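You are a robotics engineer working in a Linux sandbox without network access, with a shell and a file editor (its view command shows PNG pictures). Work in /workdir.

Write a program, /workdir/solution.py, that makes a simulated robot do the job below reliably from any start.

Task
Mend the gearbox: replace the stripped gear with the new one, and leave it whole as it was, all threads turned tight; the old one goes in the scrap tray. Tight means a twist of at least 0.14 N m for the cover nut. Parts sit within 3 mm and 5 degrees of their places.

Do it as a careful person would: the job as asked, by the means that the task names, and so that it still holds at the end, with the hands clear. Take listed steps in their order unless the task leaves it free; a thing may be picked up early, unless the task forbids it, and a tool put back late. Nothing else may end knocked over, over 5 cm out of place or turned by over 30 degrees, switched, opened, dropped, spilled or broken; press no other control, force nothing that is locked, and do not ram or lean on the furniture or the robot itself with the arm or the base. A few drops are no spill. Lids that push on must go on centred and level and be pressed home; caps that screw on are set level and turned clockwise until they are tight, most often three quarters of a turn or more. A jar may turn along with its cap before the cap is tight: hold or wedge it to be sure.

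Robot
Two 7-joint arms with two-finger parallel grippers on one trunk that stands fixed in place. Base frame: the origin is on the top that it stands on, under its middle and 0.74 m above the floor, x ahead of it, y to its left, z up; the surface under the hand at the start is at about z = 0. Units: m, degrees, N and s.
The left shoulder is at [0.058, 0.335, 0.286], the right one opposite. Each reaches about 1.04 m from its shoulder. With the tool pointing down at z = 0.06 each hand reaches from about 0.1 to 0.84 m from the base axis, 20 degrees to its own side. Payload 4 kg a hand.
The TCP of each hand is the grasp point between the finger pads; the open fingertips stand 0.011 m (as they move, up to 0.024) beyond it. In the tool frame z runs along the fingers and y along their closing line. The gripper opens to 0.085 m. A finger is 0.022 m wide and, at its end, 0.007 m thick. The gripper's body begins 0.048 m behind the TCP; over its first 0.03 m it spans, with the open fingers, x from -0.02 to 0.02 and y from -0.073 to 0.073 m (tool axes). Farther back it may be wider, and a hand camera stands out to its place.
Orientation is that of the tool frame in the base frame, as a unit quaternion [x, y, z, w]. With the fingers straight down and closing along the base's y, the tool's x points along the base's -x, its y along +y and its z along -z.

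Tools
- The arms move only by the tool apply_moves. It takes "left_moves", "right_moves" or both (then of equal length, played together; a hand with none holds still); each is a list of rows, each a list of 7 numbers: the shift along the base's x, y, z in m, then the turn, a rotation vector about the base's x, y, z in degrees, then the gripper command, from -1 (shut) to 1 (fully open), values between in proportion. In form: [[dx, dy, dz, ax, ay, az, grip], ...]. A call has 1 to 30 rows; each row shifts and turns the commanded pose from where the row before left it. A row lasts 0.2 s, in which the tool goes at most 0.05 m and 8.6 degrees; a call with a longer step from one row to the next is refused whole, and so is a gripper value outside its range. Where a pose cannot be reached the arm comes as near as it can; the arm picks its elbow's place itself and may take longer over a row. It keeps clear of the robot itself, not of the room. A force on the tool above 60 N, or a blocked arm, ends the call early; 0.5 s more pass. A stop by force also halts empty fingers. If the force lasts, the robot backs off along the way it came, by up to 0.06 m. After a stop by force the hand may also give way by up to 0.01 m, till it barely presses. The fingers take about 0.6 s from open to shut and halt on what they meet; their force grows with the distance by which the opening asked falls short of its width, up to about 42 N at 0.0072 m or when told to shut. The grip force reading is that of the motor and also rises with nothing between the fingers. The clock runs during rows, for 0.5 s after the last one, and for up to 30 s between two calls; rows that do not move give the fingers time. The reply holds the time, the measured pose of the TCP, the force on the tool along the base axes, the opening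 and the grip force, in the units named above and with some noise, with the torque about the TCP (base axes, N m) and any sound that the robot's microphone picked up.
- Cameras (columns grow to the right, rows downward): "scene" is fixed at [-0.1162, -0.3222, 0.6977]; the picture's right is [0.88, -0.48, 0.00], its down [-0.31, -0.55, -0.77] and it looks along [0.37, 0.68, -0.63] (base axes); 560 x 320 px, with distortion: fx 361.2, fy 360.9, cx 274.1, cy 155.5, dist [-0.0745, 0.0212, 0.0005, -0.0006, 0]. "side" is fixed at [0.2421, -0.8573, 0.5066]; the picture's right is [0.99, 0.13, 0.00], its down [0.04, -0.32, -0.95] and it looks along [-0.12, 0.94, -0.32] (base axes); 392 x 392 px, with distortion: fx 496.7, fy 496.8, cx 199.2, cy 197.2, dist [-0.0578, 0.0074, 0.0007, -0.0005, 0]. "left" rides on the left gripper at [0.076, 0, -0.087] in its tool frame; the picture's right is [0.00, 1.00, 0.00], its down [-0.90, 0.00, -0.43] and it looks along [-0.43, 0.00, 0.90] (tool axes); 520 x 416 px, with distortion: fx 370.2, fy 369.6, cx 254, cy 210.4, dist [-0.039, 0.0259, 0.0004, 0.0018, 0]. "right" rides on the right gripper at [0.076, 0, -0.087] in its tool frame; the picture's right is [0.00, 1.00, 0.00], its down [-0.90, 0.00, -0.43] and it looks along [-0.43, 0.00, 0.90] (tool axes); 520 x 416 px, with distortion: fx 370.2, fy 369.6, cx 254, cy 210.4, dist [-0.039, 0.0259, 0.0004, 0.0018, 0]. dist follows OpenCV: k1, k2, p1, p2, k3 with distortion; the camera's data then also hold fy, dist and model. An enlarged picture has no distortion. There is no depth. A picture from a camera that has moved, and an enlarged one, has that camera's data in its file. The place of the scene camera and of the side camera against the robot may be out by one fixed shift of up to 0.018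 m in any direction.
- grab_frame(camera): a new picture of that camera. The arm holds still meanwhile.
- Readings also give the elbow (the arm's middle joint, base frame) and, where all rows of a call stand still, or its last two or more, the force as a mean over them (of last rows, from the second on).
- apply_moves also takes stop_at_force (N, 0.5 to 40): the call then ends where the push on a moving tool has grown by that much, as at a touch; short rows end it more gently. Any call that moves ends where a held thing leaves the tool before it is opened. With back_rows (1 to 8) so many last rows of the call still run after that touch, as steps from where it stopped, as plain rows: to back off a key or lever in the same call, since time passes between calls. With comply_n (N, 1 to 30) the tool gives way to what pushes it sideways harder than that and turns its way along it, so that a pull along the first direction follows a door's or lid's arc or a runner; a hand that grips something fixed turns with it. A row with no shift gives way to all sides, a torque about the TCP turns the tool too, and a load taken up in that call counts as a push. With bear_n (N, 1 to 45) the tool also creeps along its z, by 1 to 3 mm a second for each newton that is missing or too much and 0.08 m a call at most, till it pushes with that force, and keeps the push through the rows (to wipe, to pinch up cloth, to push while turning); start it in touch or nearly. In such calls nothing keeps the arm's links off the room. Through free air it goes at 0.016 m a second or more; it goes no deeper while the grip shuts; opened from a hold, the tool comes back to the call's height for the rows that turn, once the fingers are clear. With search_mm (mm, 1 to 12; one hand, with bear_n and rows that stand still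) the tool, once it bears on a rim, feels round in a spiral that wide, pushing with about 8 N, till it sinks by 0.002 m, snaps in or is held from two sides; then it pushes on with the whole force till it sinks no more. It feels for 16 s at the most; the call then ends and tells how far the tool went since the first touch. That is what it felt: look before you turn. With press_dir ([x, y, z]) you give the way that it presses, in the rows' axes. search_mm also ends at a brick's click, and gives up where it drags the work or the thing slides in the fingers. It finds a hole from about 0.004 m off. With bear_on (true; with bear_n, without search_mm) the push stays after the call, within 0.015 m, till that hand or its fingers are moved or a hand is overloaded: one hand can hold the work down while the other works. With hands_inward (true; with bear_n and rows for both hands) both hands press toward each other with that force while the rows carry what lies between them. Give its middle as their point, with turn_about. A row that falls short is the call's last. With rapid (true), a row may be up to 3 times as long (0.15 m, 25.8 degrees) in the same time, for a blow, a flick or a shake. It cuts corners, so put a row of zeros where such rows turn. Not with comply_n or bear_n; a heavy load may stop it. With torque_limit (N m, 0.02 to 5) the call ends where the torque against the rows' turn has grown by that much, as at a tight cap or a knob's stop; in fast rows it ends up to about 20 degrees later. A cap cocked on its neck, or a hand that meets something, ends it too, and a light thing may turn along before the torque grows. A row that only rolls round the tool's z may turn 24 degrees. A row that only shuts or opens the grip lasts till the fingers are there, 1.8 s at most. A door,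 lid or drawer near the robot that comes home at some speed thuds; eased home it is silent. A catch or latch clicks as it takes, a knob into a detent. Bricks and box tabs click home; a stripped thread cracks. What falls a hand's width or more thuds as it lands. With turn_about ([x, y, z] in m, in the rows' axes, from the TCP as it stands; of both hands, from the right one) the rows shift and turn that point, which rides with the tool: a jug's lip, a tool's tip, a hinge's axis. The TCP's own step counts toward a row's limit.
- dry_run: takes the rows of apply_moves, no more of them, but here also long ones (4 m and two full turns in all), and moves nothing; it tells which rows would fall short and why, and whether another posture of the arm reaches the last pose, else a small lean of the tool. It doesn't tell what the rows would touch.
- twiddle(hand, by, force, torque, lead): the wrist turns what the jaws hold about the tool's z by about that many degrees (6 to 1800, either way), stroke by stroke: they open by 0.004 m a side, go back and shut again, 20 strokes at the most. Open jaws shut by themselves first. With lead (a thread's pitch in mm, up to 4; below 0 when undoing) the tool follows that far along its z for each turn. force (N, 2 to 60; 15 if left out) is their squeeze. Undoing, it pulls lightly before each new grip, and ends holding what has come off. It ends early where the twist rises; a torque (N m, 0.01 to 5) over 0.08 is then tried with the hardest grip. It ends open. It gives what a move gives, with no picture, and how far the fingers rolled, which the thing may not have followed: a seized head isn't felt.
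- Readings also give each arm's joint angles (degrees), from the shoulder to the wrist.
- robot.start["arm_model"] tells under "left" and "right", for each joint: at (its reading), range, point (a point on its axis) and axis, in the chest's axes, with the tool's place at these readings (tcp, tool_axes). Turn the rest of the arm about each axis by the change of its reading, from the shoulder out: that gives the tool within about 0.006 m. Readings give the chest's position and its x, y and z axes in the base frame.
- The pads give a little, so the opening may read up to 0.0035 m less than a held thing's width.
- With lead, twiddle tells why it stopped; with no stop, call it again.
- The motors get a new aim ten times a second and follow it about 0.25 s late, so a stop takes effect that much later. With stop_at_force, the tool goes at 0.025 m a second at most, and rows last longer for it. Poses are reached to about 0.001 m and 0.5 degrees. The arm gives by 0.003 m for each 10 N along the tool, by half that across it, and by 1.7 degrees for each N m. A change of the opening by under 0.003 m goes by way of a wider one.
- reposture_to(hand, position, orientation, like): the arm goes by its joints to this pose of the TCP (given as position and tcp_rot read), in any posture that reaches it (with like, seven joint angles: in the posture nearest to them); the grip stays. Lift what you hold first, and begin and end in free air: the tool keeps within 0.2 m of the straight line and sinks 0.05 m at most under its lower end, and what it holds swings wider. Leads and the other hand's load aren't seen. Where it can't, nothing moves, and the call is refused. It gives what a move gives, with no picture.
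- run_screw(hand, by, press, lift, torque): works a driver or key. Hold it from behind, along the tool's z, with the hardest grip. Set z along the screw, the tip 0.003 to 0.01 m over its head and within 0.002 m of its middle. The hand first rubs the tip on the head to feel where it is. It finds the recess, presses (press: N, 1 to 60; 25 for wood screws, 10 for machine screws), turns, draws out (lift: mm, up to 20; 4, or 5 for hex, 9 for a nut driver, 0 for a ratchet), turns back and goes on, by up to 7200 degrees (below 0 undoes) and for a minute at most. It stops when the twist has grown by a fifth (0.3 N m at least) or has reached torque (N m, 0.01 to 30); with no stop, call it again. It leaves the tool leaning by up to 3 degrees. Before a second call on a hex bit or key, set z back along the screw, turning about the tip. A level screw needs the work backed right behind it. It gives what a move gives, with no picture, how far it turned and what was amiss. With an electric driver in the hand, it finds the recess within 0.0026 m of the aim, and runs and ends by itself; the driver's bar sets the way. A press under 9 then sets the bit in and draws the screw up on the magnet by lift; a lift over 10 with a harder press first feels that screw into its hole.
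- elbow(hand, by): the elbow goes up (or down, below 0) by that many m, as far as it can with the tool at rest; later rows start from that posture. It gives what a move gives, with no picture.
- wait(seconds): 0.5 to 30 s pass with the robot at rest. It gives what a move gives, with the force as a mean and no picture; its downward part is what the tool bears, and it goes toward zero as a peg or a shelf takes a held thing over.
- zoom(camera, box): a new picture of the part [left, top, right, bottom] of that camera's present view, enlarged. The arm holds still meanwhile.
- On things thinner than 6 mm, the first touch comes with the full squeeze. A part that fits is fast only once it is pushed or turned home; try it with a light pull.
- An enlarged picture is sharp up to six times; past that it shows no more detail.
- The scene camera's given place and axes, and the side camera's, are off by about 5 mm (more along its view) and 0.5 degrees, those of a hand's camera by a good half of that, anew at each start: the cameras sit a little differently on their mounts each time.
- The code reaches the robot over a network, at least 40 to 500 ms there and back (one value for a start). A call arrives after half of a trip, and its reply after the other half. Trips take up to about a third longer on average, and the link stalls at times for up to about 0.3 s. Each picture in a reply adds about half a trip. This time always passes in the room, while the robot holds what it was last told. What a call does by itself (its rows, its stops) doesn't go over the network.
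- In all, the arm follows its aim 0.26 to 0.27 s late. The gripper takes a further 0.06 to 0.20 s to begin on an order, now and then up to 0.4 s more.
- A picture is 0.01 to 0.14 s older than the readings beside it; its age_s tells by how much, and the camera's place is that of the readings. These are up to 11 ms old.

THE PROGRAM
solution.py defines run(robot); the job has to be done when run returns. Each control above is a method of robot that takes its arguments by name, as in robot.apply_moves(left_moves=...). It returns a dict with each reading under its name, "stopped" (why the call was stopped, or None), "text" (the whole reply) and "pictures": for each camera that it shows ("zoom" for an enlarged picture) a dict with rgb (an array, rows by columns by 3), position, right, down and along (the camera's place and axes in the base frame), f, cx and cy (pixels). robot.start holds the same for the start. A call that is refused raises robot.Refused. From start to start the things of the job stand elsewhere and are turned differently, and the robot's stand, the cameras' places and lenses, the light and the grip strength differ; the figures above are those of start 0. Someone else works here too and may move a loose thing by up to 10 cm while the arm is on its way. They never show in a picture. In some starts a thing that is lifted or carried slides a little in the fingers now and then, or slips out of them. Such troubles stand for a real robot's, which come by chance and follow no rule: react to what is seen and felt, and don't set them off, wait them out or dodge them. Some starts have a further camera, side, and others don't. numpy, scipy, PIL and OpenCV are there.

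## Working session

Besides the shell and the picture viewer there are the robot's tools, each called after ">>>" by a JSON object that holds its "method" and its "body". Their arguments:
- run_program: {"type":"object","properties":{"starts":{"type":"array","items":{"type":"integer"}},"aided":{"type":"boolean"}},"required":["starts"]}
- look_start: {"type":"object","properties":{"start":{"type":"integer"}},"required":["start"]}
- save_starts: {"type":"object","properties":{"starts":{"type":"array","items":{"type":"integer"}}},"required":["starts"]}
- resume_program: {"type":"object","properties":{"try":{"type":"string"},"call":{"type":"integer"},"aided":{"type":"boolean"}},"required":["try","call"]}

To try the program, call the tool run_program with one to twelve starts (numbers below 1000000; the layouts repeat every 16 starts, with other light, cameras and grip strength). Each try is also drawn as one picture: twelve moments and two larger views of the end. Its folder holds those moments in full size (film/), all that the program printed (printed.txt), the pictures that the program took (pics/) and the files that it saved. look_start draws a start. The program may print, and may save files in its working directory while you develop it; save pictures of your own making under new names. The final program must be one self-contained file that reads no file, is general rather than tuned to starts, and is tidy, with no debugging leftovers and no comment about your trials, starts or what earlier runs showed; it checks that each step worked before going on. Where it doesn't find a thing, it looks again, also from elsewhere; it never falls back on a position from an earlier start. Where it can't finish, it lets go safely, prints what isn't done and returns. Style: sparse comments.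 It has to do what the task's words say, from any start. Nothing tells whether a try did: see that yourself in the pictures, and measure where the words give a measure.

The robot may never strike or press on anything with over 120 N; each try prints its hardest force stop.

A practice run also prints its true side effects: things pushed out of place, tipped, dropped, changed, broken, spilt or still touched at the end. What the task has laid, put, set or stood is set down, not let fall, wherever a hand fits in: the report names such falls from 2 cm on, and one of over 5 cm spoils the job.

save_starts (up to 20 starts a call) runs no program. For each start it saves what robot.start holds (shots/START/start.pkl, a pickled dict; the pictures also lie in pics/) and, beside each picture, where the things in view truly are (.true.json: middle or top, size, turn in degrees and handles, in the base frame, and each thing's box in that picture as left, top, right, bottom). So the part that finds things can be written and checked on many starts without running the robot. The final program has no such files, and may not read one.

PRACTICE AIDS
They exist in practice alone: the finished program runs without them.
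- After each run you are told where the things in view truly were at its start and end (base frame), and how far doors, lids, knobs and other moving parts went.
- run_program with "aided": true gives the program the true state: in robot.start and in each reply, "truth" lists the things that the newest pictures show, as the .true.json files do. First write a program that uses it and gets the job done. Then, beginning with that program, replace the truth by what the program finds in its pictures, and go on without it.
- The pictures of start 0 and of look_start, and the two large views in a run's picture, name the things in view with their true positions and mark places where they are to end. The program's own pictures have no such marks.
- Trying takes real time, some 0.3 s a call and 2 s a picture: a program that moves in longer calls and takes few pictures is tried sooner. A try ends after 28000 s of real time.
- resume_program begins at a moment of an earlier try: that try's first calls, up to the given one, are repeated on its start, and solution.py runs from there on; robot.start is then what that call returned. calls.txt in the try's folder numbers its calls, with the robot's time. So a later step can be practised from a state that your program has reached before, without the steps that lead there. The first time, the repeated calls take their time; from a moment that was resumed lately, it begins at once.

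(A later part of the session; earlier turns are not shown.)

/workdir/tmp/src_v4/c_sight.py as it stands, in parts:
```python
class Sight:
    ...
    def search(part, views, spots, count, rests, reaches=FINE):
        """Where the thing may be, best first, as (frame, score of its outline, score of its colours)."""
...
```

```bash
cd /workdir && sed -n 280,298p runs/053_start96/log.txt | cut -c1-200; sed -n 320,345p runs/053_start96/log.txt | cut -c1-200; cat dev/e15.py | head -60; ls -la dev/e1[1235].py
```

```text
234 app3 t385.0 [161.1 171.3 114.4] y-240.0 l-1.0 F[0.0, 0.0, -0.4] M[-0.01, 0.01, -0.03] w20.8 g0  E[7, -7, 61] 
235 pic look spindle
# look spindle 0.67 err [0.0, -0.7, -0.5] t0/0
# == pick cover
236 app1 t387.3 [161.3 171.4 114.0] y-240.1 l-0.9 F[-0.3, -0.3, 0.4] M[0.0, 0.02, 0.0] w66.7 g0  E[7, -6, 61] 
237 dry ok
238 app11 t390.4 [119.5 -69.0 73.0] y-224.4 l0.2 F[0.3, -0.6, -0.1] M[0.0, -0.01, 0.02] w66.7 g0  E[7, -17, 68] forme[213, -192, 20] y-88 t0 
239 app5 t392.0 [119.2 -68.6 51.1] y-224.4 l0.2 F[-0.5, 0.0, 0.5] M[-0.01, 0.02, -0.01] w66.7 g0 stop=4 E[8, -15, 66] 
240 pic look cover
# look cover 0.72 err [-0.2, -0.6, -0.0] t0/0
241 app1 t393.4 [119.3 -68.6 51.4] y-224.9 l0.1 F[-0.2, 0.0, 0.0] M[0.0, -0.04, -0.03] w66.7 g0  E[8, -15, 67] 
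242 app7 t395.4 [118.3 -69.0 20.5] y-224.6 l-0.1 F[0.1, -0.3, -0.1] M[0.05, 0.01, -0.05] w66.7 g0 stop=4 E[10, -11, 64] 
243 app1 t396.2 [119.2 -68.0 21.6] y-224.6 l-0.1 F[-0.1, 0.6, -0.6] M[-0.03, -0.01, -0.01] w66.7 g0  E[10, -11, 64] 
244 app1 t397.1 [118.5 -68.8 20.3] y-224.6 l-0.1 F[-0.1, -0.4, 0.3] M[0.02, 0.0, -0.02] w66.7 g0  E[10, -11, 64] 
245 app1 t398.9 [118.6 -68.6 20.5] y-224.2 l-0.1 F[0.2, 0.2, 0.4] M[-0.01, -0.01, 0.0] w54.0 g43  E[10, -11, 64] cover[119, -69, 4] y-44 t0 
246 pic held cover
# held cover 0.70 err [-0.5, 0.1, -0.0] t1/0 change [0.1, 0.2, 0.0]
247 app2 t400.2 [118.5 -68.5 26.3] y-224.2 l-0.1 F[-0.4, -0.5, -0.2] M[0.02, 0.03, 0.01] w54.0 g43 stop=10 E[10, -12, 65] cover[119, -69, 10] y-44 t0 
248 app2 t401.5 [118.5 -68.8 31.3] y-224.2 l-0.1 F[-0.2, -0.6, -0.6] M[0.02, -0.01, 0.02] w54.0 g42 stop=5 E[10, -12, 65] cover[119, -69, 15] y-44 t0 
264 app8 t421.8 [190.2 120.6 139.8] y-240.1 l-0.2 F[-0.2, 0.4, 0.2] M[0.03, 0.01, -0.01] w74.3 g0  E[7, -10, 64] forme[37, -192, 20] y-92 t0 
# == pick cover
265 app1 t423.3 [190.0 120.5 139.9] y-240.1 l-0.3 F[-0.3, -0.2, 0.4] M[0.0, -0.02, 0.01] w66.3 g0  E[7, -10, 64] 
266 dry ok
267 app9 t425.9 [110.9 -61.5 72.7] y-240.1 l0.2 F[0.7, -0.5, -1.4] M[0.03, 0.01, -0.02] w66.3 g0  E[5, -17, 67] forme[213, -192, 20] y-88 t0 
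268 app5 t427.6 [108.7 -61.6 51.1] y-239.7 l-0.1 F[0.3, 0.6, 0.4] M[-0.04, -0.01, 0.0] w66.3 g0 stop=4 E[6, -14, 66] 
269 pic look cover
# look cover 0.73 err [-0.6, -0.3, 0.0] t0/0
270 app1 t429.0 [108.7 -61.4 51.2] y-239.7 l-0.1 F[0.7, 0.0, -0.5] M[0.06, 0.0, 0.03] w66.3 g0  E[7, -14, 66] 
271 app7 t431.0 [109.8 -60.9 20.2] y-240.2 l0.1 F[0.5, 0.4, -0.5] M[-0.03, 0.02, 0.01] w66.3 g0 stop=4 E[9, -10, 64] 
272 app1 t431.8 [109.2 -61.5 21.5] y-240.2 l0.0 F[-0.3, 1.0, -0.3] M[0.0, 0.01, -0.02] w66.3 g0  E[8, -10, 64] 
273 app1 t433.6 [109.2 -61.4 21.5] y-240.2 l0.1 F[0.1, 0.6, -0.6] M[0.0, -0.01, 0.01] w54.0 g43  E[8, -10, 64] cover[109, -61, 4] y-60 t0 
274 pic held cover
# held cover 0.72 err [-0.1, -0.4, 0.0] t0/0 change [-0.2, 0.2, 0.0]
275 app2 t434.9 [109.3 -61.1 26.3] y-240.2 l-0.1 F[0.3, 0.0, -0.2] M[-0.01, -0.02, -0.03] w54.0 g43 stop=10 E[8, -11, 65] cover[109, -61, 9] y-60 t0 
276 app2 t436.2 [109.1 -61.3 31.8] y-240.2 l-0.1 F[-0.3, -0.1, 0.4] M[0.02, -0.02, -0.03] w54.0 g43 stop=5 E[7, -12, 65] cover[109, -61, 14] y-60 t0 
# == seat cover
277 dry ok
278 app17 t440.7 [156.6 170.4 119.3] y-267.7 l-0.2 F[0.6, 0.5, -0.5] M[0.03, -0.04, 0.01] w54.0 g43  E[4, -6, 61] cover[157, 171, 102] y-88 t1 forme[37, -192, 20] y-92 t0 
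279 app1 t441.5 [160.3 189.0 120.1] y-269.7 l-0.2 F[0.8, -0.4, -0.1] M[0.0, 0.02, -0.02] w54.0 g42  E[3, -5, 60] cover[160, 189, 103] y-90 t1 
280 pic held cover
# held cover 0.65 err [0.1, -0.3, -0.4] t1/1 change [-0.4, 0.0, 0.0]
281 app1 t442.9 [159.6 188.9 111.5] y-270.2 l-0.5 F[-0.1, 0.4, 0.1] M[0.03, -0.02, 0.0] w54.0 g42  E[3, -4, 59] cover[160, 189, 94] y-90 t1 
282 app1 t443.7 [160.7 188.1 111.3] y-270.2 l-0.5 F[-0.1, 0.0, 0.2] M[-0.01, -0.01, -0.02] w54.0 g43  E[3, -4, 59] cover[161, 189, 94] y-90 t1 
283 app6 t445.6 [160.2 188.7 98.6] y-270.2 l-0.5 F[0.4, 0.5, -0.8] M[-0.03, 0.02, 0.03] w54.0 g43 stop=3 E[4, -4, 59] spind[160, 172, 57] y-90 t0 cover[160, 189, 81] y-90 t1 
284 app1 t446.4 [160.2 189.2 97.1] y-270.2 l-1.0 F[0.9, -0.3, -0.4] M[0.0, 0.02, 0.0] w54.0 g43 stop=4 E[4, -4, 59] spind[160, 173, 57] y-90 t0 cover[160, 190, 80] y-90 t1 
def run(robot):
    j=Job(robot); a=j.arm; a.left_away(np.array([0.16,0.23])); a.grip(0.028)
    a.follow([[0.25,0.05,0.33,0,0],[0.19,0.12,0.2,0,0],[0.19,0.12,0.2,-150,0],[0.16,0.228,0.12,-150,0]])
    note('noise wait')
    for k in range(8): a.reply=robot.wait(seconds=0.5)
    note('noise still')
    for k in range(8): a.play([a.row()])
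    note('noise updown')
    for k in range(8): a.shift([0,0,0.003*(-1)**k])
    P=np.array([0.16,0.228,0.0883,-150,0])
    def regrip():
        a.grip(0.028); a.follow([P]); a.settle(P,0.001); a.grip(0)
    for lim in (0.05,0.08,0.1,0.12,0.14,0.16,0.2):
        note('limit',lim); regrip(); a.play(j.stroke(-30,0,1.0),torque_limit=lim)
    for sp in (4,12,24):
        note('speed',sp); regrip(); a.play(j.stroke(-96,0,sp))
    note('twiddle'); regrip(); a.reply=robot.twiddle(hand='right',by=30,force=40,torque=0.14)
    for lim in (0.05,0.08,0.1,0.12,0.14,0.2):
        note('undo limit',lim); regrip(); a.play(j.stroke(15,0,1.0),torque_limit=lim)
    a.grip(0.028); a.shift([0,0,0.04])
-rw-r--r-- 1 agent agent 1874 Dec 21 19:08 dev/e11.py
-rw-r--r-- 1 agent agent  561 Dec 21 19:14 dev/e12.py
-rw-r--r-- 1 agent agent  957 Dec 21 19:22 dev/e13.py
-rw-r--r-- 1 agent agent 1032 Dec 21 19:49 dev/e15.py
```

```bash
cd /workdir && cat > dev/t29.py <<'E'
import glob,re,numpy as np
rows=[]
for f in glob.glob('runs/0[345]*/log.txt'):
    for l in open(f):
        m=re.match(r'# look (.*) (\d\.\d\d) err \[(.*)\] t(\d+)/(\d+)',l)
        if m:
            e=np.linalg.norm(eval('['+m[3]+']')); rows.append((m[1],float(m[2]),e,int(m[4]),int(m[5]),f[5:-8]))
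print(len(rows))
for r in sorted(rows,key=lambda r:(r[0],r[1])):
    good=r[2]<3 and abs(r[3]-r[4])<8
    if (good and r[1]<0.47) or (not good and r[1]>0.28): print('GOOD' if good else 'bad ',r[0],r[1],'%.1f'%r[2],r[3],r[4],r[5])
E
python3 dev/t29.py
```

```text
1729
bad  cover 0.35 52.1 0 0 050_start88
bad  cover 0.52 14.7 0 0 032_start26
bad  cover 0.55 4.0 0 0 046_start73
bad  cover 0.55 5.2 0 0 046_start73
bad  cover 0.62 4.1 0 0 046_start73
bad  cover 0.62 4.1 0 0 046_start73
bad  cover 0.67 1.0 0 180 052_start74
bad  cover 0.71 0.5 0 180 052_start72
bad  cover 0.71 0.9 0 180 052_start74
GOOD new gear 0.32 0.7 1 0 050_start78
GOOD new gear 0.36 0.2 1 0 037_start29
GOOD new gear 0.37 1.0 1 0 035_start37
GOOD new gear 0.37 0.5 1 0 047_start86
GOOD new gear 0.39 0.6 1 0 050_start84
GOOD new gear 0.4 0.9 1 0 046_start68
GOOD new gear 0.41 1.0 0 0 050_start69
GOOD new gear 0.41 0.7 1 0 050_start89
GOOD new gear 0.42 0.9 37 37 053_start98
GOOD new gear 0.42 0.8 37 37 053_start98
GOOD new gear 0.43 0.6 1 0 035_start28
GOOD new gear 0.43 1.7 37 37 050_start82
GOOD new gear 0.43 1.4 37 37 050_start82
GOOD new gear 0.43 0.6 0 0 051_start93
GOOD new gear 0.44 0.4 0 0 035_start27
GOOD new gear 0.44 0.3 1 0 040_start42
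GOOD new gear 0.44 0.5 1 0 047_start83
GOOD new gear 0.44 0.9 37 37 053_start98
GOOD new gear 0.45 0.4 0 0 047_start78
GOOD new gear 0.45 1.0 37 37 053_start98
GOOD new gear 0.46 1.2 1 0 047_start76
GOOD new gear 0.46 0.6 0 0 053_start102
GOOD new gear 0.46 0.5 0 0 047_start84
bad  new gear 0.51 4.0 0 0 040_start53
bad  new gear 0.56 4.6 0 0 040_start53
bad  new gear 0.65 3.4 36 37 037_start29
bad  nut 0.37 8.7 179 90 038_start31
bad  nut 0.43 10.4 179 90 038_start31
bad  nut 0.5 6.7 178 90 038_start31
bad  nut 0.54 8.2 0 0 040_start42
bad  nut 0.55 8.0 0 0 040_start42
bad  nut 0.55 16.8 177 90 038_start31
bad  nut 0.57 13.4 177 90 038_start31
bad  nut 0.58 16.8 177 90 038_start31
bad  nut 0.59 16.2 177 90 038_start31
bad  nut 0.61 13.4 177 90 038_start31
bad  nut 0.73 8.9 0 0 047_start83
bad  nut 0.74 8.1 0 0 051_start83
bad  nut 0.74 1.9 0 180 035_start40
bad  nut 0.74 2.4 0 180 035_start40
bad  nut 0.74 2.4 0 180 035_start40
bad  nut 0.75 3.1 0 180 035_start28
bad  nut 0.75 2.4 0 180 035_start28
bad  nut 0.75 9.1 0 0 047_start83
bad  nut 0.75 2.8 0 180 035_start40
bad  nut 0.75 2.1 0 180 035_start40
bad  nut 0.75 5.6 90 90 040_start44
bad  nut 0.76 2.0 0 180 035_start28
bad  nut 0.76 0.8 0 180 035_start28
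bad  nut 0.76 8.4 0 0 051_start83
bad  nut 0.76 1.8 0 180 035_start40
bad  nut 0.76 7.9 0 0 047_start82
bad  nut 0.77 1.9 0 180 035_start28
bad  nut 0.77 8.5 0 0 047_start83
bad  nut 0.8 7.8 0 0 047_start82
bad  nut 0.8 7.7 0 0 047_start86
bad  nut 0.81 3.6 90 90 051_start83
bad  nut 0.81 4.2 0 0 047_start83
bad  nut 0.82 7.3 0 0 051_start83
bad  nut 0.82 4.7 0 0 051_start83
bad  nut 0.82 7.3 0 0 047_start86
bad  nut 0.83 4.6 0 0 051_start83
bad  nut 0.83 4.8 0 0 047_start78
bad  nut 0.84 5.5 0 0 047_start83
bad  nut 0.84 7.0 0 0 047_start82
bad  nut 0.84 4.4 0 0 047_start84
bad  nut 0.85 7.1 0 0 040_start42
bad  nut 0.85 4.4 0 0 047_start78
bad  nut 0.86 4.2 0 0 047_start84
GOOD spindle 0.34 1.5 104 104 051_start79
GOOD spindle 0.44 1.5 0 0 035_start28
bad  spindle 0.61 4.5 103 103 050_start88
bad  spindle 0.64 3.4 104 103 035_start30
bad  spindle 0.65 6.0 103 104 050_start88
bad  spindle 0.66 4.7 103 103 050_start88
bad  spindle 0.67 4.5 103 104 050_start88
bad  spindle 0.68 5.7 1 0 047_start80
bad  spindle 0.69 4.6 103 104 050_start88
bad  spindle 0.72 4.8 103 104 050_start88
bad  spindle 0.72 3.7 103 103 050_start88
bad  spindle 0.75 4.4 103 104 050_start88
bad  stripped gear 0.34 6.1 99 98 035_start21
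bad  stripped gear 0.38 3.6 99 98 035_start21
bad  stripped gear 0.38 4.0 99 98 035_start21
bad  stripped gear 0.39 3.3 99 98 035_start21
bad  stripped gear 0.39 2.5 0 37 035_start34
bad  stripped gear 0.4 4.2 99 98 035_start21
bad  stripped gear 0.4 4.4 99 98 035_start21
bad  stripped gear 0.4 4.8 99 98 035_start21
bad  stripped gear 0.4 4.2 99 98 035_start21
bad  stripped gear 0.4 5.0 99 98 035_start21
bad  stripped gear 0.4 4.5 99 98 035_start21
bad  stripped gear 0.4 4.2 99 98 035_start21
bad  stripped gear 0.42 4.4 99 98 035_start21
bad  stripped gear 0.42 4.7 99 98 035_start21
bad  stripped gear 0.47 1.7 0 37 035_start37
```

```bash
cd /workdir && cat dev/e11.py dev/e12.py dev/e13.py; for r in runs/02[0-8]*; do echo $r $(grep -c . $r/log.txt) $(grep "^#" $r/log.txt | head -3 | cut -c1-60 | tr '\n' ' '); done
```

```text
def G(w): return 2*w/0.085-1
def run(robot):
    h=H(robot); m=robot.start['arm_model']['left']; N=['cover nut']
    for j1 in (-50,-90,-130,-165): h.last=left_to(robot,m,[j1,15,0,80,0,85,-90])
    h.go([0.25,0.05,0.31],ori(0)); h.go([0.19,0.14,0.18],ori(0)); h.grip(0.03)
    for k in range(2): h.rows([[0,0,0,0,0,-21,h.g]]*6)
    h.go([0.16,0.228,0.11],ori(-252)); z=0.088
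    Z=lambda g:[0,0,0,0,0,0,g]
    tot=0
    for k in range(30):
        h.fine([0.16,0.228,z],ori(-252),tol=0.0007)
        g=G(0.013)
        h.rows([Z(g),[0,0,0.0015,0,0,0,g]]+[[0,0,0,0,0,24,g]]*6+[Z(g)]*2); tot+=144
        sh(h,'s%d'%tot,N)
        if k<3: print(h.last['right_joint angles'],h.last['text'].split('chest axes')[1][60:])
        if k>3 and h.last['right_contact_force'][2]>-1.5:
            z0=h.p[2]; h.rows([[0,0,0.001,0,0,0,g]]*4,stop_at_force=4); sh(h,'  pull',N)
            if not h.last['stopped']: break
        g=G(0.028); z+=0.0004
        h.rows([Z(g),[0,0,z-h.p[2],0,0,0,g]]+[[0,0,0,0,0,-24,g]]*6)
    h.go([0.16,0.228,0.115]); sh(h,'off',N)
    h.fine([0.16,0.228,0.101],ori(-108)); sh(h,'over',N)
    h.rows([Z(h.g)]*8,bear_n=4,comply_n=1.5); sh(h,'on',N)
    tot=0
    for k in range(22):
        g=G(0.013)
        if k<2: h.rows([[0,0,0,0,0,-8,g]]*18,bear_n=4,comply_n=2,torque_limit=0.1)
        else:
            h.rows([Z(g)]); h.rows([[0,0,0,0,0,-24 if k<14 else -8,g]]*(6 if k<14 else 18),torque_limit=0.1)
        sh(h,'t%d'%k,N)
        if h.last['stopped']: break
        z=h.p[2]-(0.0004 if k>=2 else 0); g=G(0.028)
        h.rows([Z(g)]+[[0,0,0,0,0,24,g]]*6); h.fine([0.16,0.228,z],ori(-108),tol=0.0007)
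    h.last=robot.wait(seconds=0.5); sh(h,'w',N)
    for k in range(8):
        h.rows([[0,0,0,0,0,-2,g],Z(g),Z(g),Z(g)]); sh(h,'  inc',N)
        if abs(h.last['right_moment'][2])>0.3: break
    h.grip(0.03); h.go([0.16,0.228,0.12]); sh(h,'end',N)
def G(w): return 2*w/0.085-1
def run(robot):
    h=H(robot); N=['cover nut','gear cover']; h.g=G(0.026)
    Z=lambda g:[0,0,0,0,0,0,g]
    h.go([0.16,0.228,0.11],ori(-130)); sh(h,'b',N)
    for k in range(6):
        h.fine([0.16,0.228,0.089],ori(-130),tol=0.0006); g=-1
        h.rows([Z(g)]); h.rows([[0,0,0,0,0,-4,g]]*30,torque_limit=0.12); sh(h,'t',N)
        if h.last['stopped']: break
        g=G(0.026); h.rows([Z(g)]+[[0,0,0,0,0,20,g]]*6)
    for k in range(22):
        h.rows([[0,0,0,0,0,-2 if k<12 else -5,g],Z(g),Z(g),Z(g)]); sh(h,'  inc',N[:1]); 
def G(w): return 2*w/0.085-1
def run(robot):
    h=H(robot); N=['cover nut']; h.g=G(0.026)
    Z=lambda g:[0,0,0,0,0,0,g]
    h.grip(0.026); sh(h,'b',N)
    h.fine([0.16,0.228,0.088],ori(-170),tol=0.0006)
    for k in range(5):
        h.last=robot.twiddle(hand='right',by=180,force=30,lead=1.0,torque=0.16); sh(h,'tw',N)
        if h.last['stopped']: break
    for tq in (0.2,0.3):
        h.fine([0.16,0.228,0.088],ori(-170),tol=0.0006)
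        h.last=robot.twiddle(hand='right',by=60,force=30,lead=1.0,torque=tq); sh(h,'tw %.1f'%tq,N)
    for sp in (2,8,20):
        h.grip(0.026); h.fine([0.16,0.228,0.088],ori(-140),tol=0.0006); h.rows([Z(-1)]); print(h.last['right_grasp_force'])
        for k in range(3):
            h.rows([[0,0,0,0,0,-sp,-1]]*(2 if sp>10 else 4)); sh(h,'  sp%d'%sp,N)
    h.grip(0.026); h.fine([0.16,0.228,0.088],ori(-200),tol=0.0006); h.rows([Z(-1)])
    for k in range(8):
        h.rows([[0,0,0,0,0,2,-1]]*3); sh(h,'  undo',N)
runs/020_start1 403 # == undo # span [-285, -75] # turned 2304.0
runs/021_start0 121 # noise wait # noise still # noise updown
runs/021_start1 125 # noise wait # noise still # noise updown
runs/022_start1 53 # press 0.014 15 # press 0.014 25 # press 0.014 35
runs/022_start2 51 # press 0.014 15 # press 0.014 25 # press 0.014 35
runs/023_start2 66 # pull # plain # impact
runs/024_start2 62 # plain # wedge 0.0135 0.004 # wedge 0.012 0.006
runs/025_start1 156 # static # static # undo
runs/025_start2 166 # rock # rock # undo
runs/026_start0 94 # slip # slip # slip
runs/026_start2 73 # press 0.014 # press 0.016 # press 0.014
runs/027_start0 146
runs/027_start5 150
runs/028_start1 44 # press 0.012 # press 0.012 # press 0.012
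runs/028_start2 39 # press 0.012 # press 0.012 # press 0.012
```

```bash
cd /workdir && sed -E 's/\[[-0-9. ]+\] y/y/; s/E\[[^]]*\]//; s/F\[[^]]*\]//' runs/026_start0/log.txt | cut -c1-130 | sed -n 12,94p
```

```text
# slip
12 app30 t27.6 y-169.8 l0.1  M[-0.01, 0.0, 0.16] w20.0 g42  nut[160, 228, 69] y-111 t0 
13 app1 t28.6 y-170.2 l0.1  M[-0.01, 0.0, -0.04] w27.5 g0  
14 app8 t30.9 y-110.0 l0.0  M[0.01, -0.06, -0.02] w27.5 g0  
15 app1 t31.7 y-110.1 l0.0  M[-0.02, 0.01, 0.02] w27.5 g0  
16 app1 t32.9 y-110.2 l0.1  M[0.04, 0.09, -0.12] w20.0 g42  
# slip
17 app30 t39.5 y-169.8 l0.2  M[0.04, -0.01, 0.18] w20.0 g42  nut[160, 228, 69] y-112 t0 
18 app1 t40.7 y-170.1 l0.1  M[-0.04, 0.03, 0.04] w27.4 g0  
19 app8 t42.9 y-110.2 l0.1  M[0.03, 0.0, -0.02] w27.4 g0  
20 app1 t43.7 y-110.3 l0.0  M[0.03, -0.03, 0.01] w27.4 g0  
21 app1 t44.4 y-110.3 l0.1  M[0.0, 0.01, 0.0] w27.4 g0  
22 app1 t45.4 y-110.3 l0.1  M[0.02, 0.03, -0.02] w27.4 g0  
23 app1 t46.5 y-110.3 l0.1  M[0.04, 0.21, -0.11] w19.7 g42  
# slip
24 app30 t53.1 y-170.0 l0.1  M[0.0, 0.07, 0.13] w19.7 g41  nut[160, 228, 69] y-114 t0 
25 app1 t54.8 y-170.1 l0.1  M[0.01, 0.02, 0.02] w27.7 g0  
26 app8 t57.0 y-109.8 l0.0  M[-0.01, 0.0, -0.01] w27.7 g0  
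27 app1 t57.7 y-110.0 l-0.1  M[0.02, 0.02, 0.05] w27.7 g0  
28 app1 t58.7 y-110.0 l-0.0  M[0.01, -0.03, 0.0] w20.2 g42  
# slip
29 app30 t65.3 y-169.8 l0.1  M[0.0, -0.03, 0.17] w20.2 g42  nut[160, 228, 69] y-115 t0 
30 app1 t66.7 y-169.9 l0.1  M[-0.01, 0.03, 0.01] w27.6 g0  
31 app8 t68.9 y-110.0 l0.0  M[0.03, -0.03, 0.02] w27.6 g0  
32 app1 t69.6 y-110.1 l0.0  M[0.0, 0.01, -0.04] w27.6 g0  
33 app1 t70.4 y-110.1 l0.0  M[-0.01, 0.02, -0.02] w27.6 g0  
34 app1 t71.2 y-110.1 l0.0  M[0.0, -0.01, -0.01] w27.6 g0  
35 app1 t72.2 y-110.1 l0.0  M[0.03, -0.06, 0.16] w20.0 g42  
# slip
36 app30 t78.7 y-169.8 l-0.0  M[-0.06, -0.05, 0.19] w20.0 g41  nut[160, 228, 69] y-117 t0 
37 app1 t79.9 y-169.9 l-0.0  M[0.0, -0.03, 0.02] w27.4 g0  
38 app8 t82.1 y-109.8 l-0.0  M[-0.01, 0.0, -0.02] w27.4 g0  
39 app1 t82.9 y-110.0 l0.0  M[-0.01, 0.0, 0.01] w27.4 g0  
40 app1 t83.6 y-110.0 l0.0  M[-0.04, -0.01, 0.03] w27.4 g0  
41 app1 t84.6 y-110.0 l-0.1  M[0.04, 0.16, -0.01] w20.2 g42  
# slip
42 app30 t92.0 y-170.0 l-0.1  M[-0.11, -0.06, 0.14] w20.2 g42  nut[160, 228, 69] y-118 t0 
43 app1 t93.9 y-170.0 l-0.1  M[0.01, -0.02, 0.0] w27.8 g0  
44 app8 t96.1 y-110.0 l-0.0  M[-0.01, -0.01, 0.01] w27.8 g0  
45 app1 t96.9 y-110.2 l0.1  M[0.0, 0.0, -0.03] w27.8 g0  
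46 app1 t97.7 y-110.2 l0.1  M[0.0, -0.01, 0.0] w27.8 g0  
47 app1 t98.8 y-110.1 l0.0  M[0.02, 0.17, -0.08] w20.0 g42  
# slip
48 app30 t105.4 y-169.9 l-0.0  M[0.1, 0.06, 0.15] w20.0 g42  nut[160, 228, 69] y-119 t0 
49 app1 t106.9 y-170.0 l-0.0  M[0.0, 0.01, -0.02] w28.1 g0  
50 app8 t109.1 y-110.0 l0.0  M[0.01, 0.02, 0.0] w28.1 g0  
51 app1 t109.9 y-110.0 l0.0  M[0.03, 0.01, 0.0] w28.1 g0  
52 app1 t111.0 y-110.0 l0.0  M[0.1, -0.01, 0.12] w20.1 g41  
# slip
53 app30 t117.6 y-169.9 l-0.1  M[0.03, 0.04, 0.14] w20.1 g42  nut[160, 228, 69] y-120 t0 
54 app1 t119.1 y-169.9 l-0.2  M[-0.02, 0.03, -0.06] w28.0 g0  
55 app8 t121.3 y-110.1 l-0.1  M[0.02, 0.0, 0.0] w28.0 g0  
56 app1 t122.1 y-110.4 l-0.1  M[-0.01, 0.01, 0.01] w28.0 g0  
57 app1 t123.2 y-110.2 l-0.1  M[-0.08, 0.1, 0.01] w20.1 g42  
# slip
58 app30 t129.8 y-169.6 l0.1  M[0.04, -0.03, 0.2] w20.1 g42  nut[160, 228, 69] y-121 t0 
59 app1 t131.0 y-170.2 l0.1  M[-0.06, 0.03, -0.02] w28.2 g0  
60 app8 t133.2 y-110.0 l0.0  M[-0.02, 0.01, -0.01] w28.2 g0  
61 app1 t133.9 y-110.1 l0.0  M[-0.02, -0.01, 0.02] w28.2 g0  
62 app1 t134.7 y-110.1 l0.0  M[0.01, 0.0, -0.02] w28.2 g0  
63 app1 t135.5 y-110.1 l0.0  M[0.02, -0.01, 0.01] w28.2 g0  
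64 app1 t136.5 y-110.1 l-0.1  M[0.04, 0.1, -0.11] w20.0 g41  
# slip
65 app30 t143.0 y-169.7 l0.1  M[0.13, -0.04, 0.11] w20.0 g42  nut[160, 228, 69] y-122 t0 
66 app1 t144.0 y-170.2 l0.1  M[-0.02, 0.04, 0.0] w27.8 g0  
67 app8 t146.3 y-110.0 l0.1  M[0.02, -0.05, 0.01] w27.8 g0  
68 app1 t147.1 y-110.1 l0.1  M[0.01, -0.01, -0.01] w27.8 g0  
69 app1 t148.3 y-110.2 l0.1  M[0.09, -0.04, 0.07] w19.8 g42  
# slip
70 app30 t154.9 y-169.6 l0.2  M[0.0, -0.02, 0.11] w19.8 g42  nut[160, 228, 69] y-123 t0 
71 app1 t156.4 y-170.2 l0.2  M[0.0, -0.02, -0.03] w27.9 g0  
72 app8 t158.6 y-110.1 l-0.1  M[0.04, 0.01, -0.02] w27.9 g0  
73 app1 t159.3 y-110.2 l-0.1  M[0.04, 0.0, 0.0] w27.9 g0  
74 app1 t160.3 y-110.4 l0.0  M[-0.01, 0.06, -0.19] w20.1 g42  
# slip
75 app30 t166.9 y-169.6 l-0.2  M[0.15, 0.04, 0.14] w20.1 g42  nut[160, 228, 69] y-124 t0 
76 app1 t168.4 y-170.1 l-0.2  M[0.02, 0.02, 0.0] w27.5 g0  
77 app8 t170.7 y-110.0 l-0.2  M[-0.01, -0.01, -0.02] w27.5 g0  
78 app1 t171.4 y-110.0 l-0.2  M[-0.02, -0.02, 0.01] w27.5 g0  
79 app1 t172.2 y-110.0 l-0.2  M[-0.02, 0.0, -0.02] w27.5 g0  
80 app1 t173.4 y-110.0 l-0.1  M[-0.1, -0.24, 0.06] w19.8 g42  
81 app1 t174.8 y-110.0 l-0.1  M[0.01, -0.03, 0.01] w27.8 g0  
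82 app3 t176.0 y-110.0 l0.0  M[0.0, -0.02, 0.0] w27.8 g0  
```

```bash
cd /workdir && for r in 026_start0 021_start0 021_start1; do echo == $r; sed -E 's/\[[-0-9. ]+\] y/y/; s/E\[[^]]*\]//; s/F\[[^]]*\]//' runs/$r/log.txt | grep -E "^#|nut|torq|twi" | cut -c1-170 | head -60; done
```

```text
== 026_start0
1 rep t3.0 y0.1 l-0.0  M[0.01, 0.03, 0.0] w84.9 g0  new g[262, 419, 24] y-95 t0 spind[160, 173, 57] y-90 t0 cover[160, 190, 58] y-90 t0 nut[160, 228, 69] y-90 t0 strip[16
# slip
12 app30 t27.6 y-169.8 l0.1  M[-0.01, 0.0, 0.16] w20.0 g42  nut[160, 228, 69] y-111 t0 
# slip
17 app30 t39.5 y-169.8 l0.2  M[0.04, -0.01, 0.18] w20.0 g42  nut[160, 228, 69] y-112 t0 
# slip
24 app30 t53.1 y-170.0 l0.1  M[0.0, 0.07, 0.13] w19.7 g41  nut[160, 228, 69] y-114 t0 
# slip
29 app30 t65.3 y-169.8 l0.1  M[0.0, -0.03, 0.17] w20.2 g42  nut[160, 228, 69] y-115 t0 
# slip
36 app30 t78.7 y-169.8 l-0.0  M[-0.06, -0.05, 0.19] w20.0 g41  nut[160, 228, 69] y-117 t0 
# slip
42 app30 t92.0 y-170.0 l-0.1  M[-0.11, -0.06, 0.14] w20.2 g42  nut[160, 228, 69] y-118 t0 
# slip
48 app30 t105.4 y-169.9 l-0.0  M[0.1, 0.06, 0.15] w20.0 g42  nut[160, 228, 69] y-119 t0 
# slip
53 app30 t117.6 y-169.9 l-0.1  M[0.03, 0.04, 0.14] w20.1 g42  nut[160, 228, 69] y-120 t0 
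# slip
58 app30 t129.8 y-169.6 l0.1  M[0.04, -0.03, 0.2] w20.1 g42  nut[160, 228, 69] y-121 t0 
# slip
65 app30 t143.0 y-169.7 l0.1  M[0.13, -0.04, 0.11] w20.0 g42  nut[160, 228, 69] y-122 t0 
# slip
70 app30 t154.9 y-169.6 l0.2  M[0.0, -0.02, 0.11] w19.8 g42  nut[160, 228, 69] y-123 t0 
# slip
75 app30 t166.9 y-169.6 l-0.2  M[0.15, 0.04, 0.14] w20.1 g42  nut[160, 228, 69] y-124 t0 
== 021_start0
1 rep t3.1 y0.1 l-0.0  Mz0.00 w84.9 g0  new g[262, 419, 24] y-95 t0 spind[160, 173, 57] y-90 t0 cover[160, 190, 58] y-90 t0 nut[160, 228, 69] y-90 t0 strip[160, 197, 46] 
# noise wait
# noise still
# noise updown
# limit 0.05
35 app30 t41.7 y-150.0 l-0.2  Mz0.07 w19.9 g41 torq=0.05 stopped in row 3 (right hand): the torque grew by the amount asked; the commanded pose is now the measured one
# limit 0.08
39 app30 t46.6 y-153.3 l-0.2  Mz-0.07 w20.3 g42 torq=0.08 nut[160, 228, 69] y-93 t0 stopped in row 5 (right hand): the torque grew by the amount asked; the commanded pose
# limit 0.1
42 app1 t49.8 y-150.2 l-0.3  Mz0.00 w19.9 g41  nut[160, 228, 69] y-94 t0 
43 app30 t52.1 y-155.3 l0.1  Mz-0.04 w19.9 g42 torq=0.1 nut[160, 228, 69] y-98 t0 stopped in row 6 (right hand): the torque grew by the amount asked; the commanded pose i
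# limit 0.12
47 app30 t56.4 y-150.7 l-0.0  Mz-0.08 w20.0 g42 torq=0.12 nut[160, 228, 69] y-99 t0 stopped in row 3 (right hand): the torque grew by the amount asked; the commanded pose
# limit 0.14
51 app30 t60.5 y-150.3 l-0.1  Mz-0.10 w19.7 g41 torq=0.14 stopped in row 3 (right hand): the torque grew by the amount asked; the commanded pose is now the measured one
# limit 0.16
55 app30 t64.4 y-150.7 l-0.3  Mz-0.08 w20.0 g42 torq=0.16 nut[160, 228, 69] y-100 t0 stopped in row 3 (right hand): the torque grew by the amount asked; the commanded pos
# limit 0.2
59 app30 t70.3 y-154.2 l0.1  Mz0.10 w20.0 g42 torq=0.2 nut[160, 228, 69] y-103 t0 stopped in row 6 (right hand): the torque grew by the amount asked; the commanded pose i
# speed 4
63 app24 t78.7 y-245.6 l-0.0  Mz0.23 w20.2 g41  nut[160, 228, 69] y-111 t0 
# speed 12
67 app8 t86.0 y-246.0 l-0.1  Mz0.20 w20.1 g42  nut[160, 228, 69] y-112 t0 
# speed 24
71 app4 t93.4 y-245.8 l-0.1  Mz0.19 w20.3 g42  nut[160, 228, 69] y-113 t0 
# twiddle
75 twi t110.0 y-150.2 l0.4  Mz-0.01 w29.9 g0 by=30,forc=40,torq=0.14 fingers rolled: 0.0 | strokes: 2 | stopped: the twist at the wrist rose to the torque asked for
# undo limit 0.05
79 app15 t113.9 y-149.8 l-0.1  Mz0.12 w20.1 g42 torq=0.05 stopped in row 2 (right hand): the torque grew by the amount asked; the commanded pose is now the measured one
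# undo limit 0.08
83 app15 t117.9 y-149.7 l-0.1  Mz0.12 w19.6 g42 torq=0.08 stopped in row 2 (right hand): the torque grew by the amount asked; the commanded pose is now the measured one
# undo limit 0.1
87 app15 t122.5 y-149.5 l-0.1  Mz0.19 w20.3 g42 torq=0.1 stopped in row 3 (right hand): the torque grew by the amount asked; the commanded pose is now the measured one
# undo limit 0.12
91 app15 t126.3 y-149.3 l-0.0  Mz0.17 w20.1 g41 torq=0.12 stopped in row 2 (right hand): the torque grew by the amount asked; the commanded pose is now the measured one
# undo limit 0.14
95 app15 t130.2 y-149.1 l-0.0  Mz0.15 w20.1 g42 torq=0.14 stopped in row 3 (right hand): the torque grew by the amount asked; the commanded pose is now the measured one
# undo limit 0.2
99 app15 t139.7 y-135.5 l0.1  Mz0.07 w20.1 g42 torq=0.2 nut[160, 228, 69] y-111 t0 stopped in row 15 (right hand): the torque grew by the amount asked; the commanded pose
== 021_start1
1 rep t3.9 y0.0 l0.0  Mz0.00 w84.9 g0  new g[239, 323, 24] y78 t0 spind[160, 173, 57] y-90 t0 cover[160, 190, 58] y-90 t0 nut[160, 228, 69] y-90 t0 strip[160, 197, 46] y-
# noise wait
# noise still
# noise updown
# limit 0.05
34 app30 t50.1 y-150.3 l0.0  Mz-0.04 w19.9 g22 torq=0.05 stopped in row 2 (right hand): the torque grew by the amount asked; the commanded pose is now the measured one
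# limit 0.08
38 app30 t57.1 y-155.6 l0.1  Mz-0.01 w20.0 g22 torq=0.08 nut[160, 228, 69] y-93 t0 stopped in row 6 (right hand): the torque grew by the amount asked; the commanded pose 
# limit 0.1
42 app30 t63.2 y-155.2 l0.1  Mz0.00 w20.0 g22 torq=0.1 nut[160, 228, 69] y-94 t0 stopped in row 6 (right hand): the torque grew by the amount asked; the commanded pose is
# limit 0.12
48 app30 t73.0 y-157.5 l0.0  Mz-0.06 w20.2 g22 torq=0.12 nut[160, 228, 69] y-95 t0 stopped in row 9 (right hand): the torque grew by the amount asked; the commanded pose 
# limit 0.14
52 app30 t83.2 y-163.7 l0.1  Mz-0.06 w20.0 g22 torq=0.14 nut[160, 228, 69] y-97 t0 stopped in row 15 (right hand): the torque grew by the amount asked; the commanded pose
# limit 0.16
56 app30 t98.1 y-177.1 l-0.2  Mz-0.05 w19.9 g22 torq=0.16 nut[160, 228, 69] y-99 t0 stopped in row 29 (right hand): the torque grew by the amount asked; the commanded pos
# limit 0.2
60 app30 t111.1 y-179.7 l-0.0  Mz0.10 w20.0 g22 torq=0.2 nut[160, 228, 69] y-101 t0 
# speed 4
65 app24 t122.0 y-245.8 l-0.1  Mz0.07 w20.2 g21  nut[160, 228, 69] y-103 t0 
# speed 12
# speed 24
# twiddle
78 twi t161.3 y-179.2 l-0.3  Mz0.01 w30.6 g0 by=30,forc=40,torq=0.14 nut[160, 228, 69] y-104 t0 strip[160, 197, 46] y-90 t0 fingers rolled: 30.0 | strokes: 2
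# undo limit 0.05
82 app15 t166.8 y-149.9 l0.3  Mz0.12 w20.3 g22 torq=0.05 stopped in row 2 (right hand): the torque grew by the amount asked; the commanded pose is now the measured one
# undo limit 0.08
86 app15 t171.6 y-149.4 l0.2  Mz0.14 w19.9 g21 torq=0.08 stopped in row 3 (right hand): the torque grew by the amount asked; the commanded pose is now the measured one
# undo limit 0.1
90 app15 t177.0 y-148.8 l0.0  Mz0.09 w20.0 g21 torq=0.1 stopped in row 3 (right hand): the torque grew by the amount asked; the commanded pose is now the measured one
# undo limit 0.12
94 app15 t182.0 y-149.3 l0.0  Mz0.02 w20.0 g21 torq=0.12 stopped in row 3 (right hand): the torque grew by the amount asked; the commanded pose is now the measured one
# undo limit 0.14
98 app15 t191.2 y-135.0 l-0.1  Mz-0.06 w20.1 g22 torq=0.14 nut[160, 228, 69] y-103 t0 
# undo limit 0.2
103 app15 t200.7 y-135.0 l0.0  Mz-0.04 w19.8 g22 torq=0.2 nut[160, 228, 69] y-102 t0 
```

```bash
cd /workdir && cat > dev/t30.py <<'E'
import glob,re,numpy as np
out=[]
for f in sorted(glob.glob('runs/0[345]*/log.txt')):
    L=open(f).read().split('\n')
    idx=[i for i,l in enumerate(L) if l.startswith('# == slip')]
    if not idx: continue
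    i=idx[-1]
    def yaw(upto):
        for l in L[upto::-1]:
            m=re.search(r' nut\[[^]]*\] y(-?\d+)',l)
            if m: return int(m[1])
    y0=yaw(i); seq=[]; g=0
    for j in range(i,len(L)):
        if 'torq=0.25' in L[j] or 'torq=0.2' in L[j] or 'torq=0.3' in L[j]:
            g=int(re.search(r' g(\d+)',L[j])[1]); m=re.search(r'stopped in row (\d+)',L[j])
            seq.append('%d%s'%((y0-yaw(j))%360,'S'+m[1] if m else ''))
    out.append((g,f[5:-8],y0,seq))
for o in sorted(out): print(*o[:3],' '.join(o[3]))
E
python3 dev/t30.py
```

```text
20 047_start80 49 14 15 17 19 20 21 22
21 032_start20 57 10 13 16 17 18 19 19
21 053_start104 58 11 13 15 17 19 20 21
22 032_start18 48 12 14 16 18 19 20
22 032_start22 56 11 13 16 18 20 21 22
22 040_start53 126 6 9 10 11 12 13 14
22 046_start74 53 8 9 12 14 16 17 17
22 050_start78 24 7 9 10 12 14 15 16
22 051_start88 42 13 16 17 19 20 21 22
22 053_start100 53 9 11 12 14 15 15
23 053_start97 60 14 16 17 19 20 21
25 032_start25 -43 16 19 21 22 23 24
25 051_start85 -116 14 16 17 19 20 21
25 053_start103 54 13 14 16 17 19 20
26 032_start19 59 15 19 21 22 23
26 046_start72 58 16 19 20 22 23 24
26 051_start93 0 17 19 20 22 23
27 032_start21 -171 13 15 16 18 20
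27 046_start67 56 12 14 16 18 19
27 047_start77 1 17 19 21 22 23
28 032_start17 58 13 15 17 19 20
28 047_start82 155 12 15 17 18 20
29 050_start82 39 14 16 18 19 21
29 050_start92 4 17 19 20 22 23
29 053_start102 57 16 18 21 22 24
29 053_start110 29 12 14 16 18 19
30 035_start34 63 17 20 22 24
30 047_start76 26 14 17 19 21 22
30 050_start69 -117 17 19 21 23
30 051_start76 27 14 16 18 20
30 053_start106 56 16 18 19 21 22
30 053_start98 57 13 15 17 19
31 046_start70 60 18 20 23 25
31 047_start69 146 19 21 23 24
31 047_start81 56 13 16 18 20
32 032_start23 45 19 21S15 22S16
32 046_start65 44 14 16 18 20
32 047_start83 -98 16 19 20 22
32 051_start83 -18 13 15S23 17 19
33 046_start64 30 17 19 21 23S25
33 050_start91 57 16 18 20 22
33 053_start99 63 13 16 18 20
34 047_start79 57 15 18 20 22
34 051_start95 58 19 20S8 20S9
34 053_start94 -4 16 19 21 22
35 040_start51 58 15 18 20
35 046_start73 -2 17 19 21
36 040_start42 83 17 18S19 19S18
36 046_start68 57 17 20 22
36 046_start75 55 16 19 21
37 047_start84 -22 16 16S3 16S3
37 050_start84 62 19S30 20S7
38 032_start26 57 18S25 18S3
38 050_start89 -4 14S15 17 19S15
39 047_start87 61 17S10 17S5
40 046_start66 59 19 19S3
41 031_start5 -55 18 18S8
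41 053_start101 -120 19S20 19S3
42 031_start0 -4 15S9 16S9
42 053_start96 29 19S16 20S3
43 032_start24 60 16S10 19S7
44 046_start71 58 20S30 21S10
```

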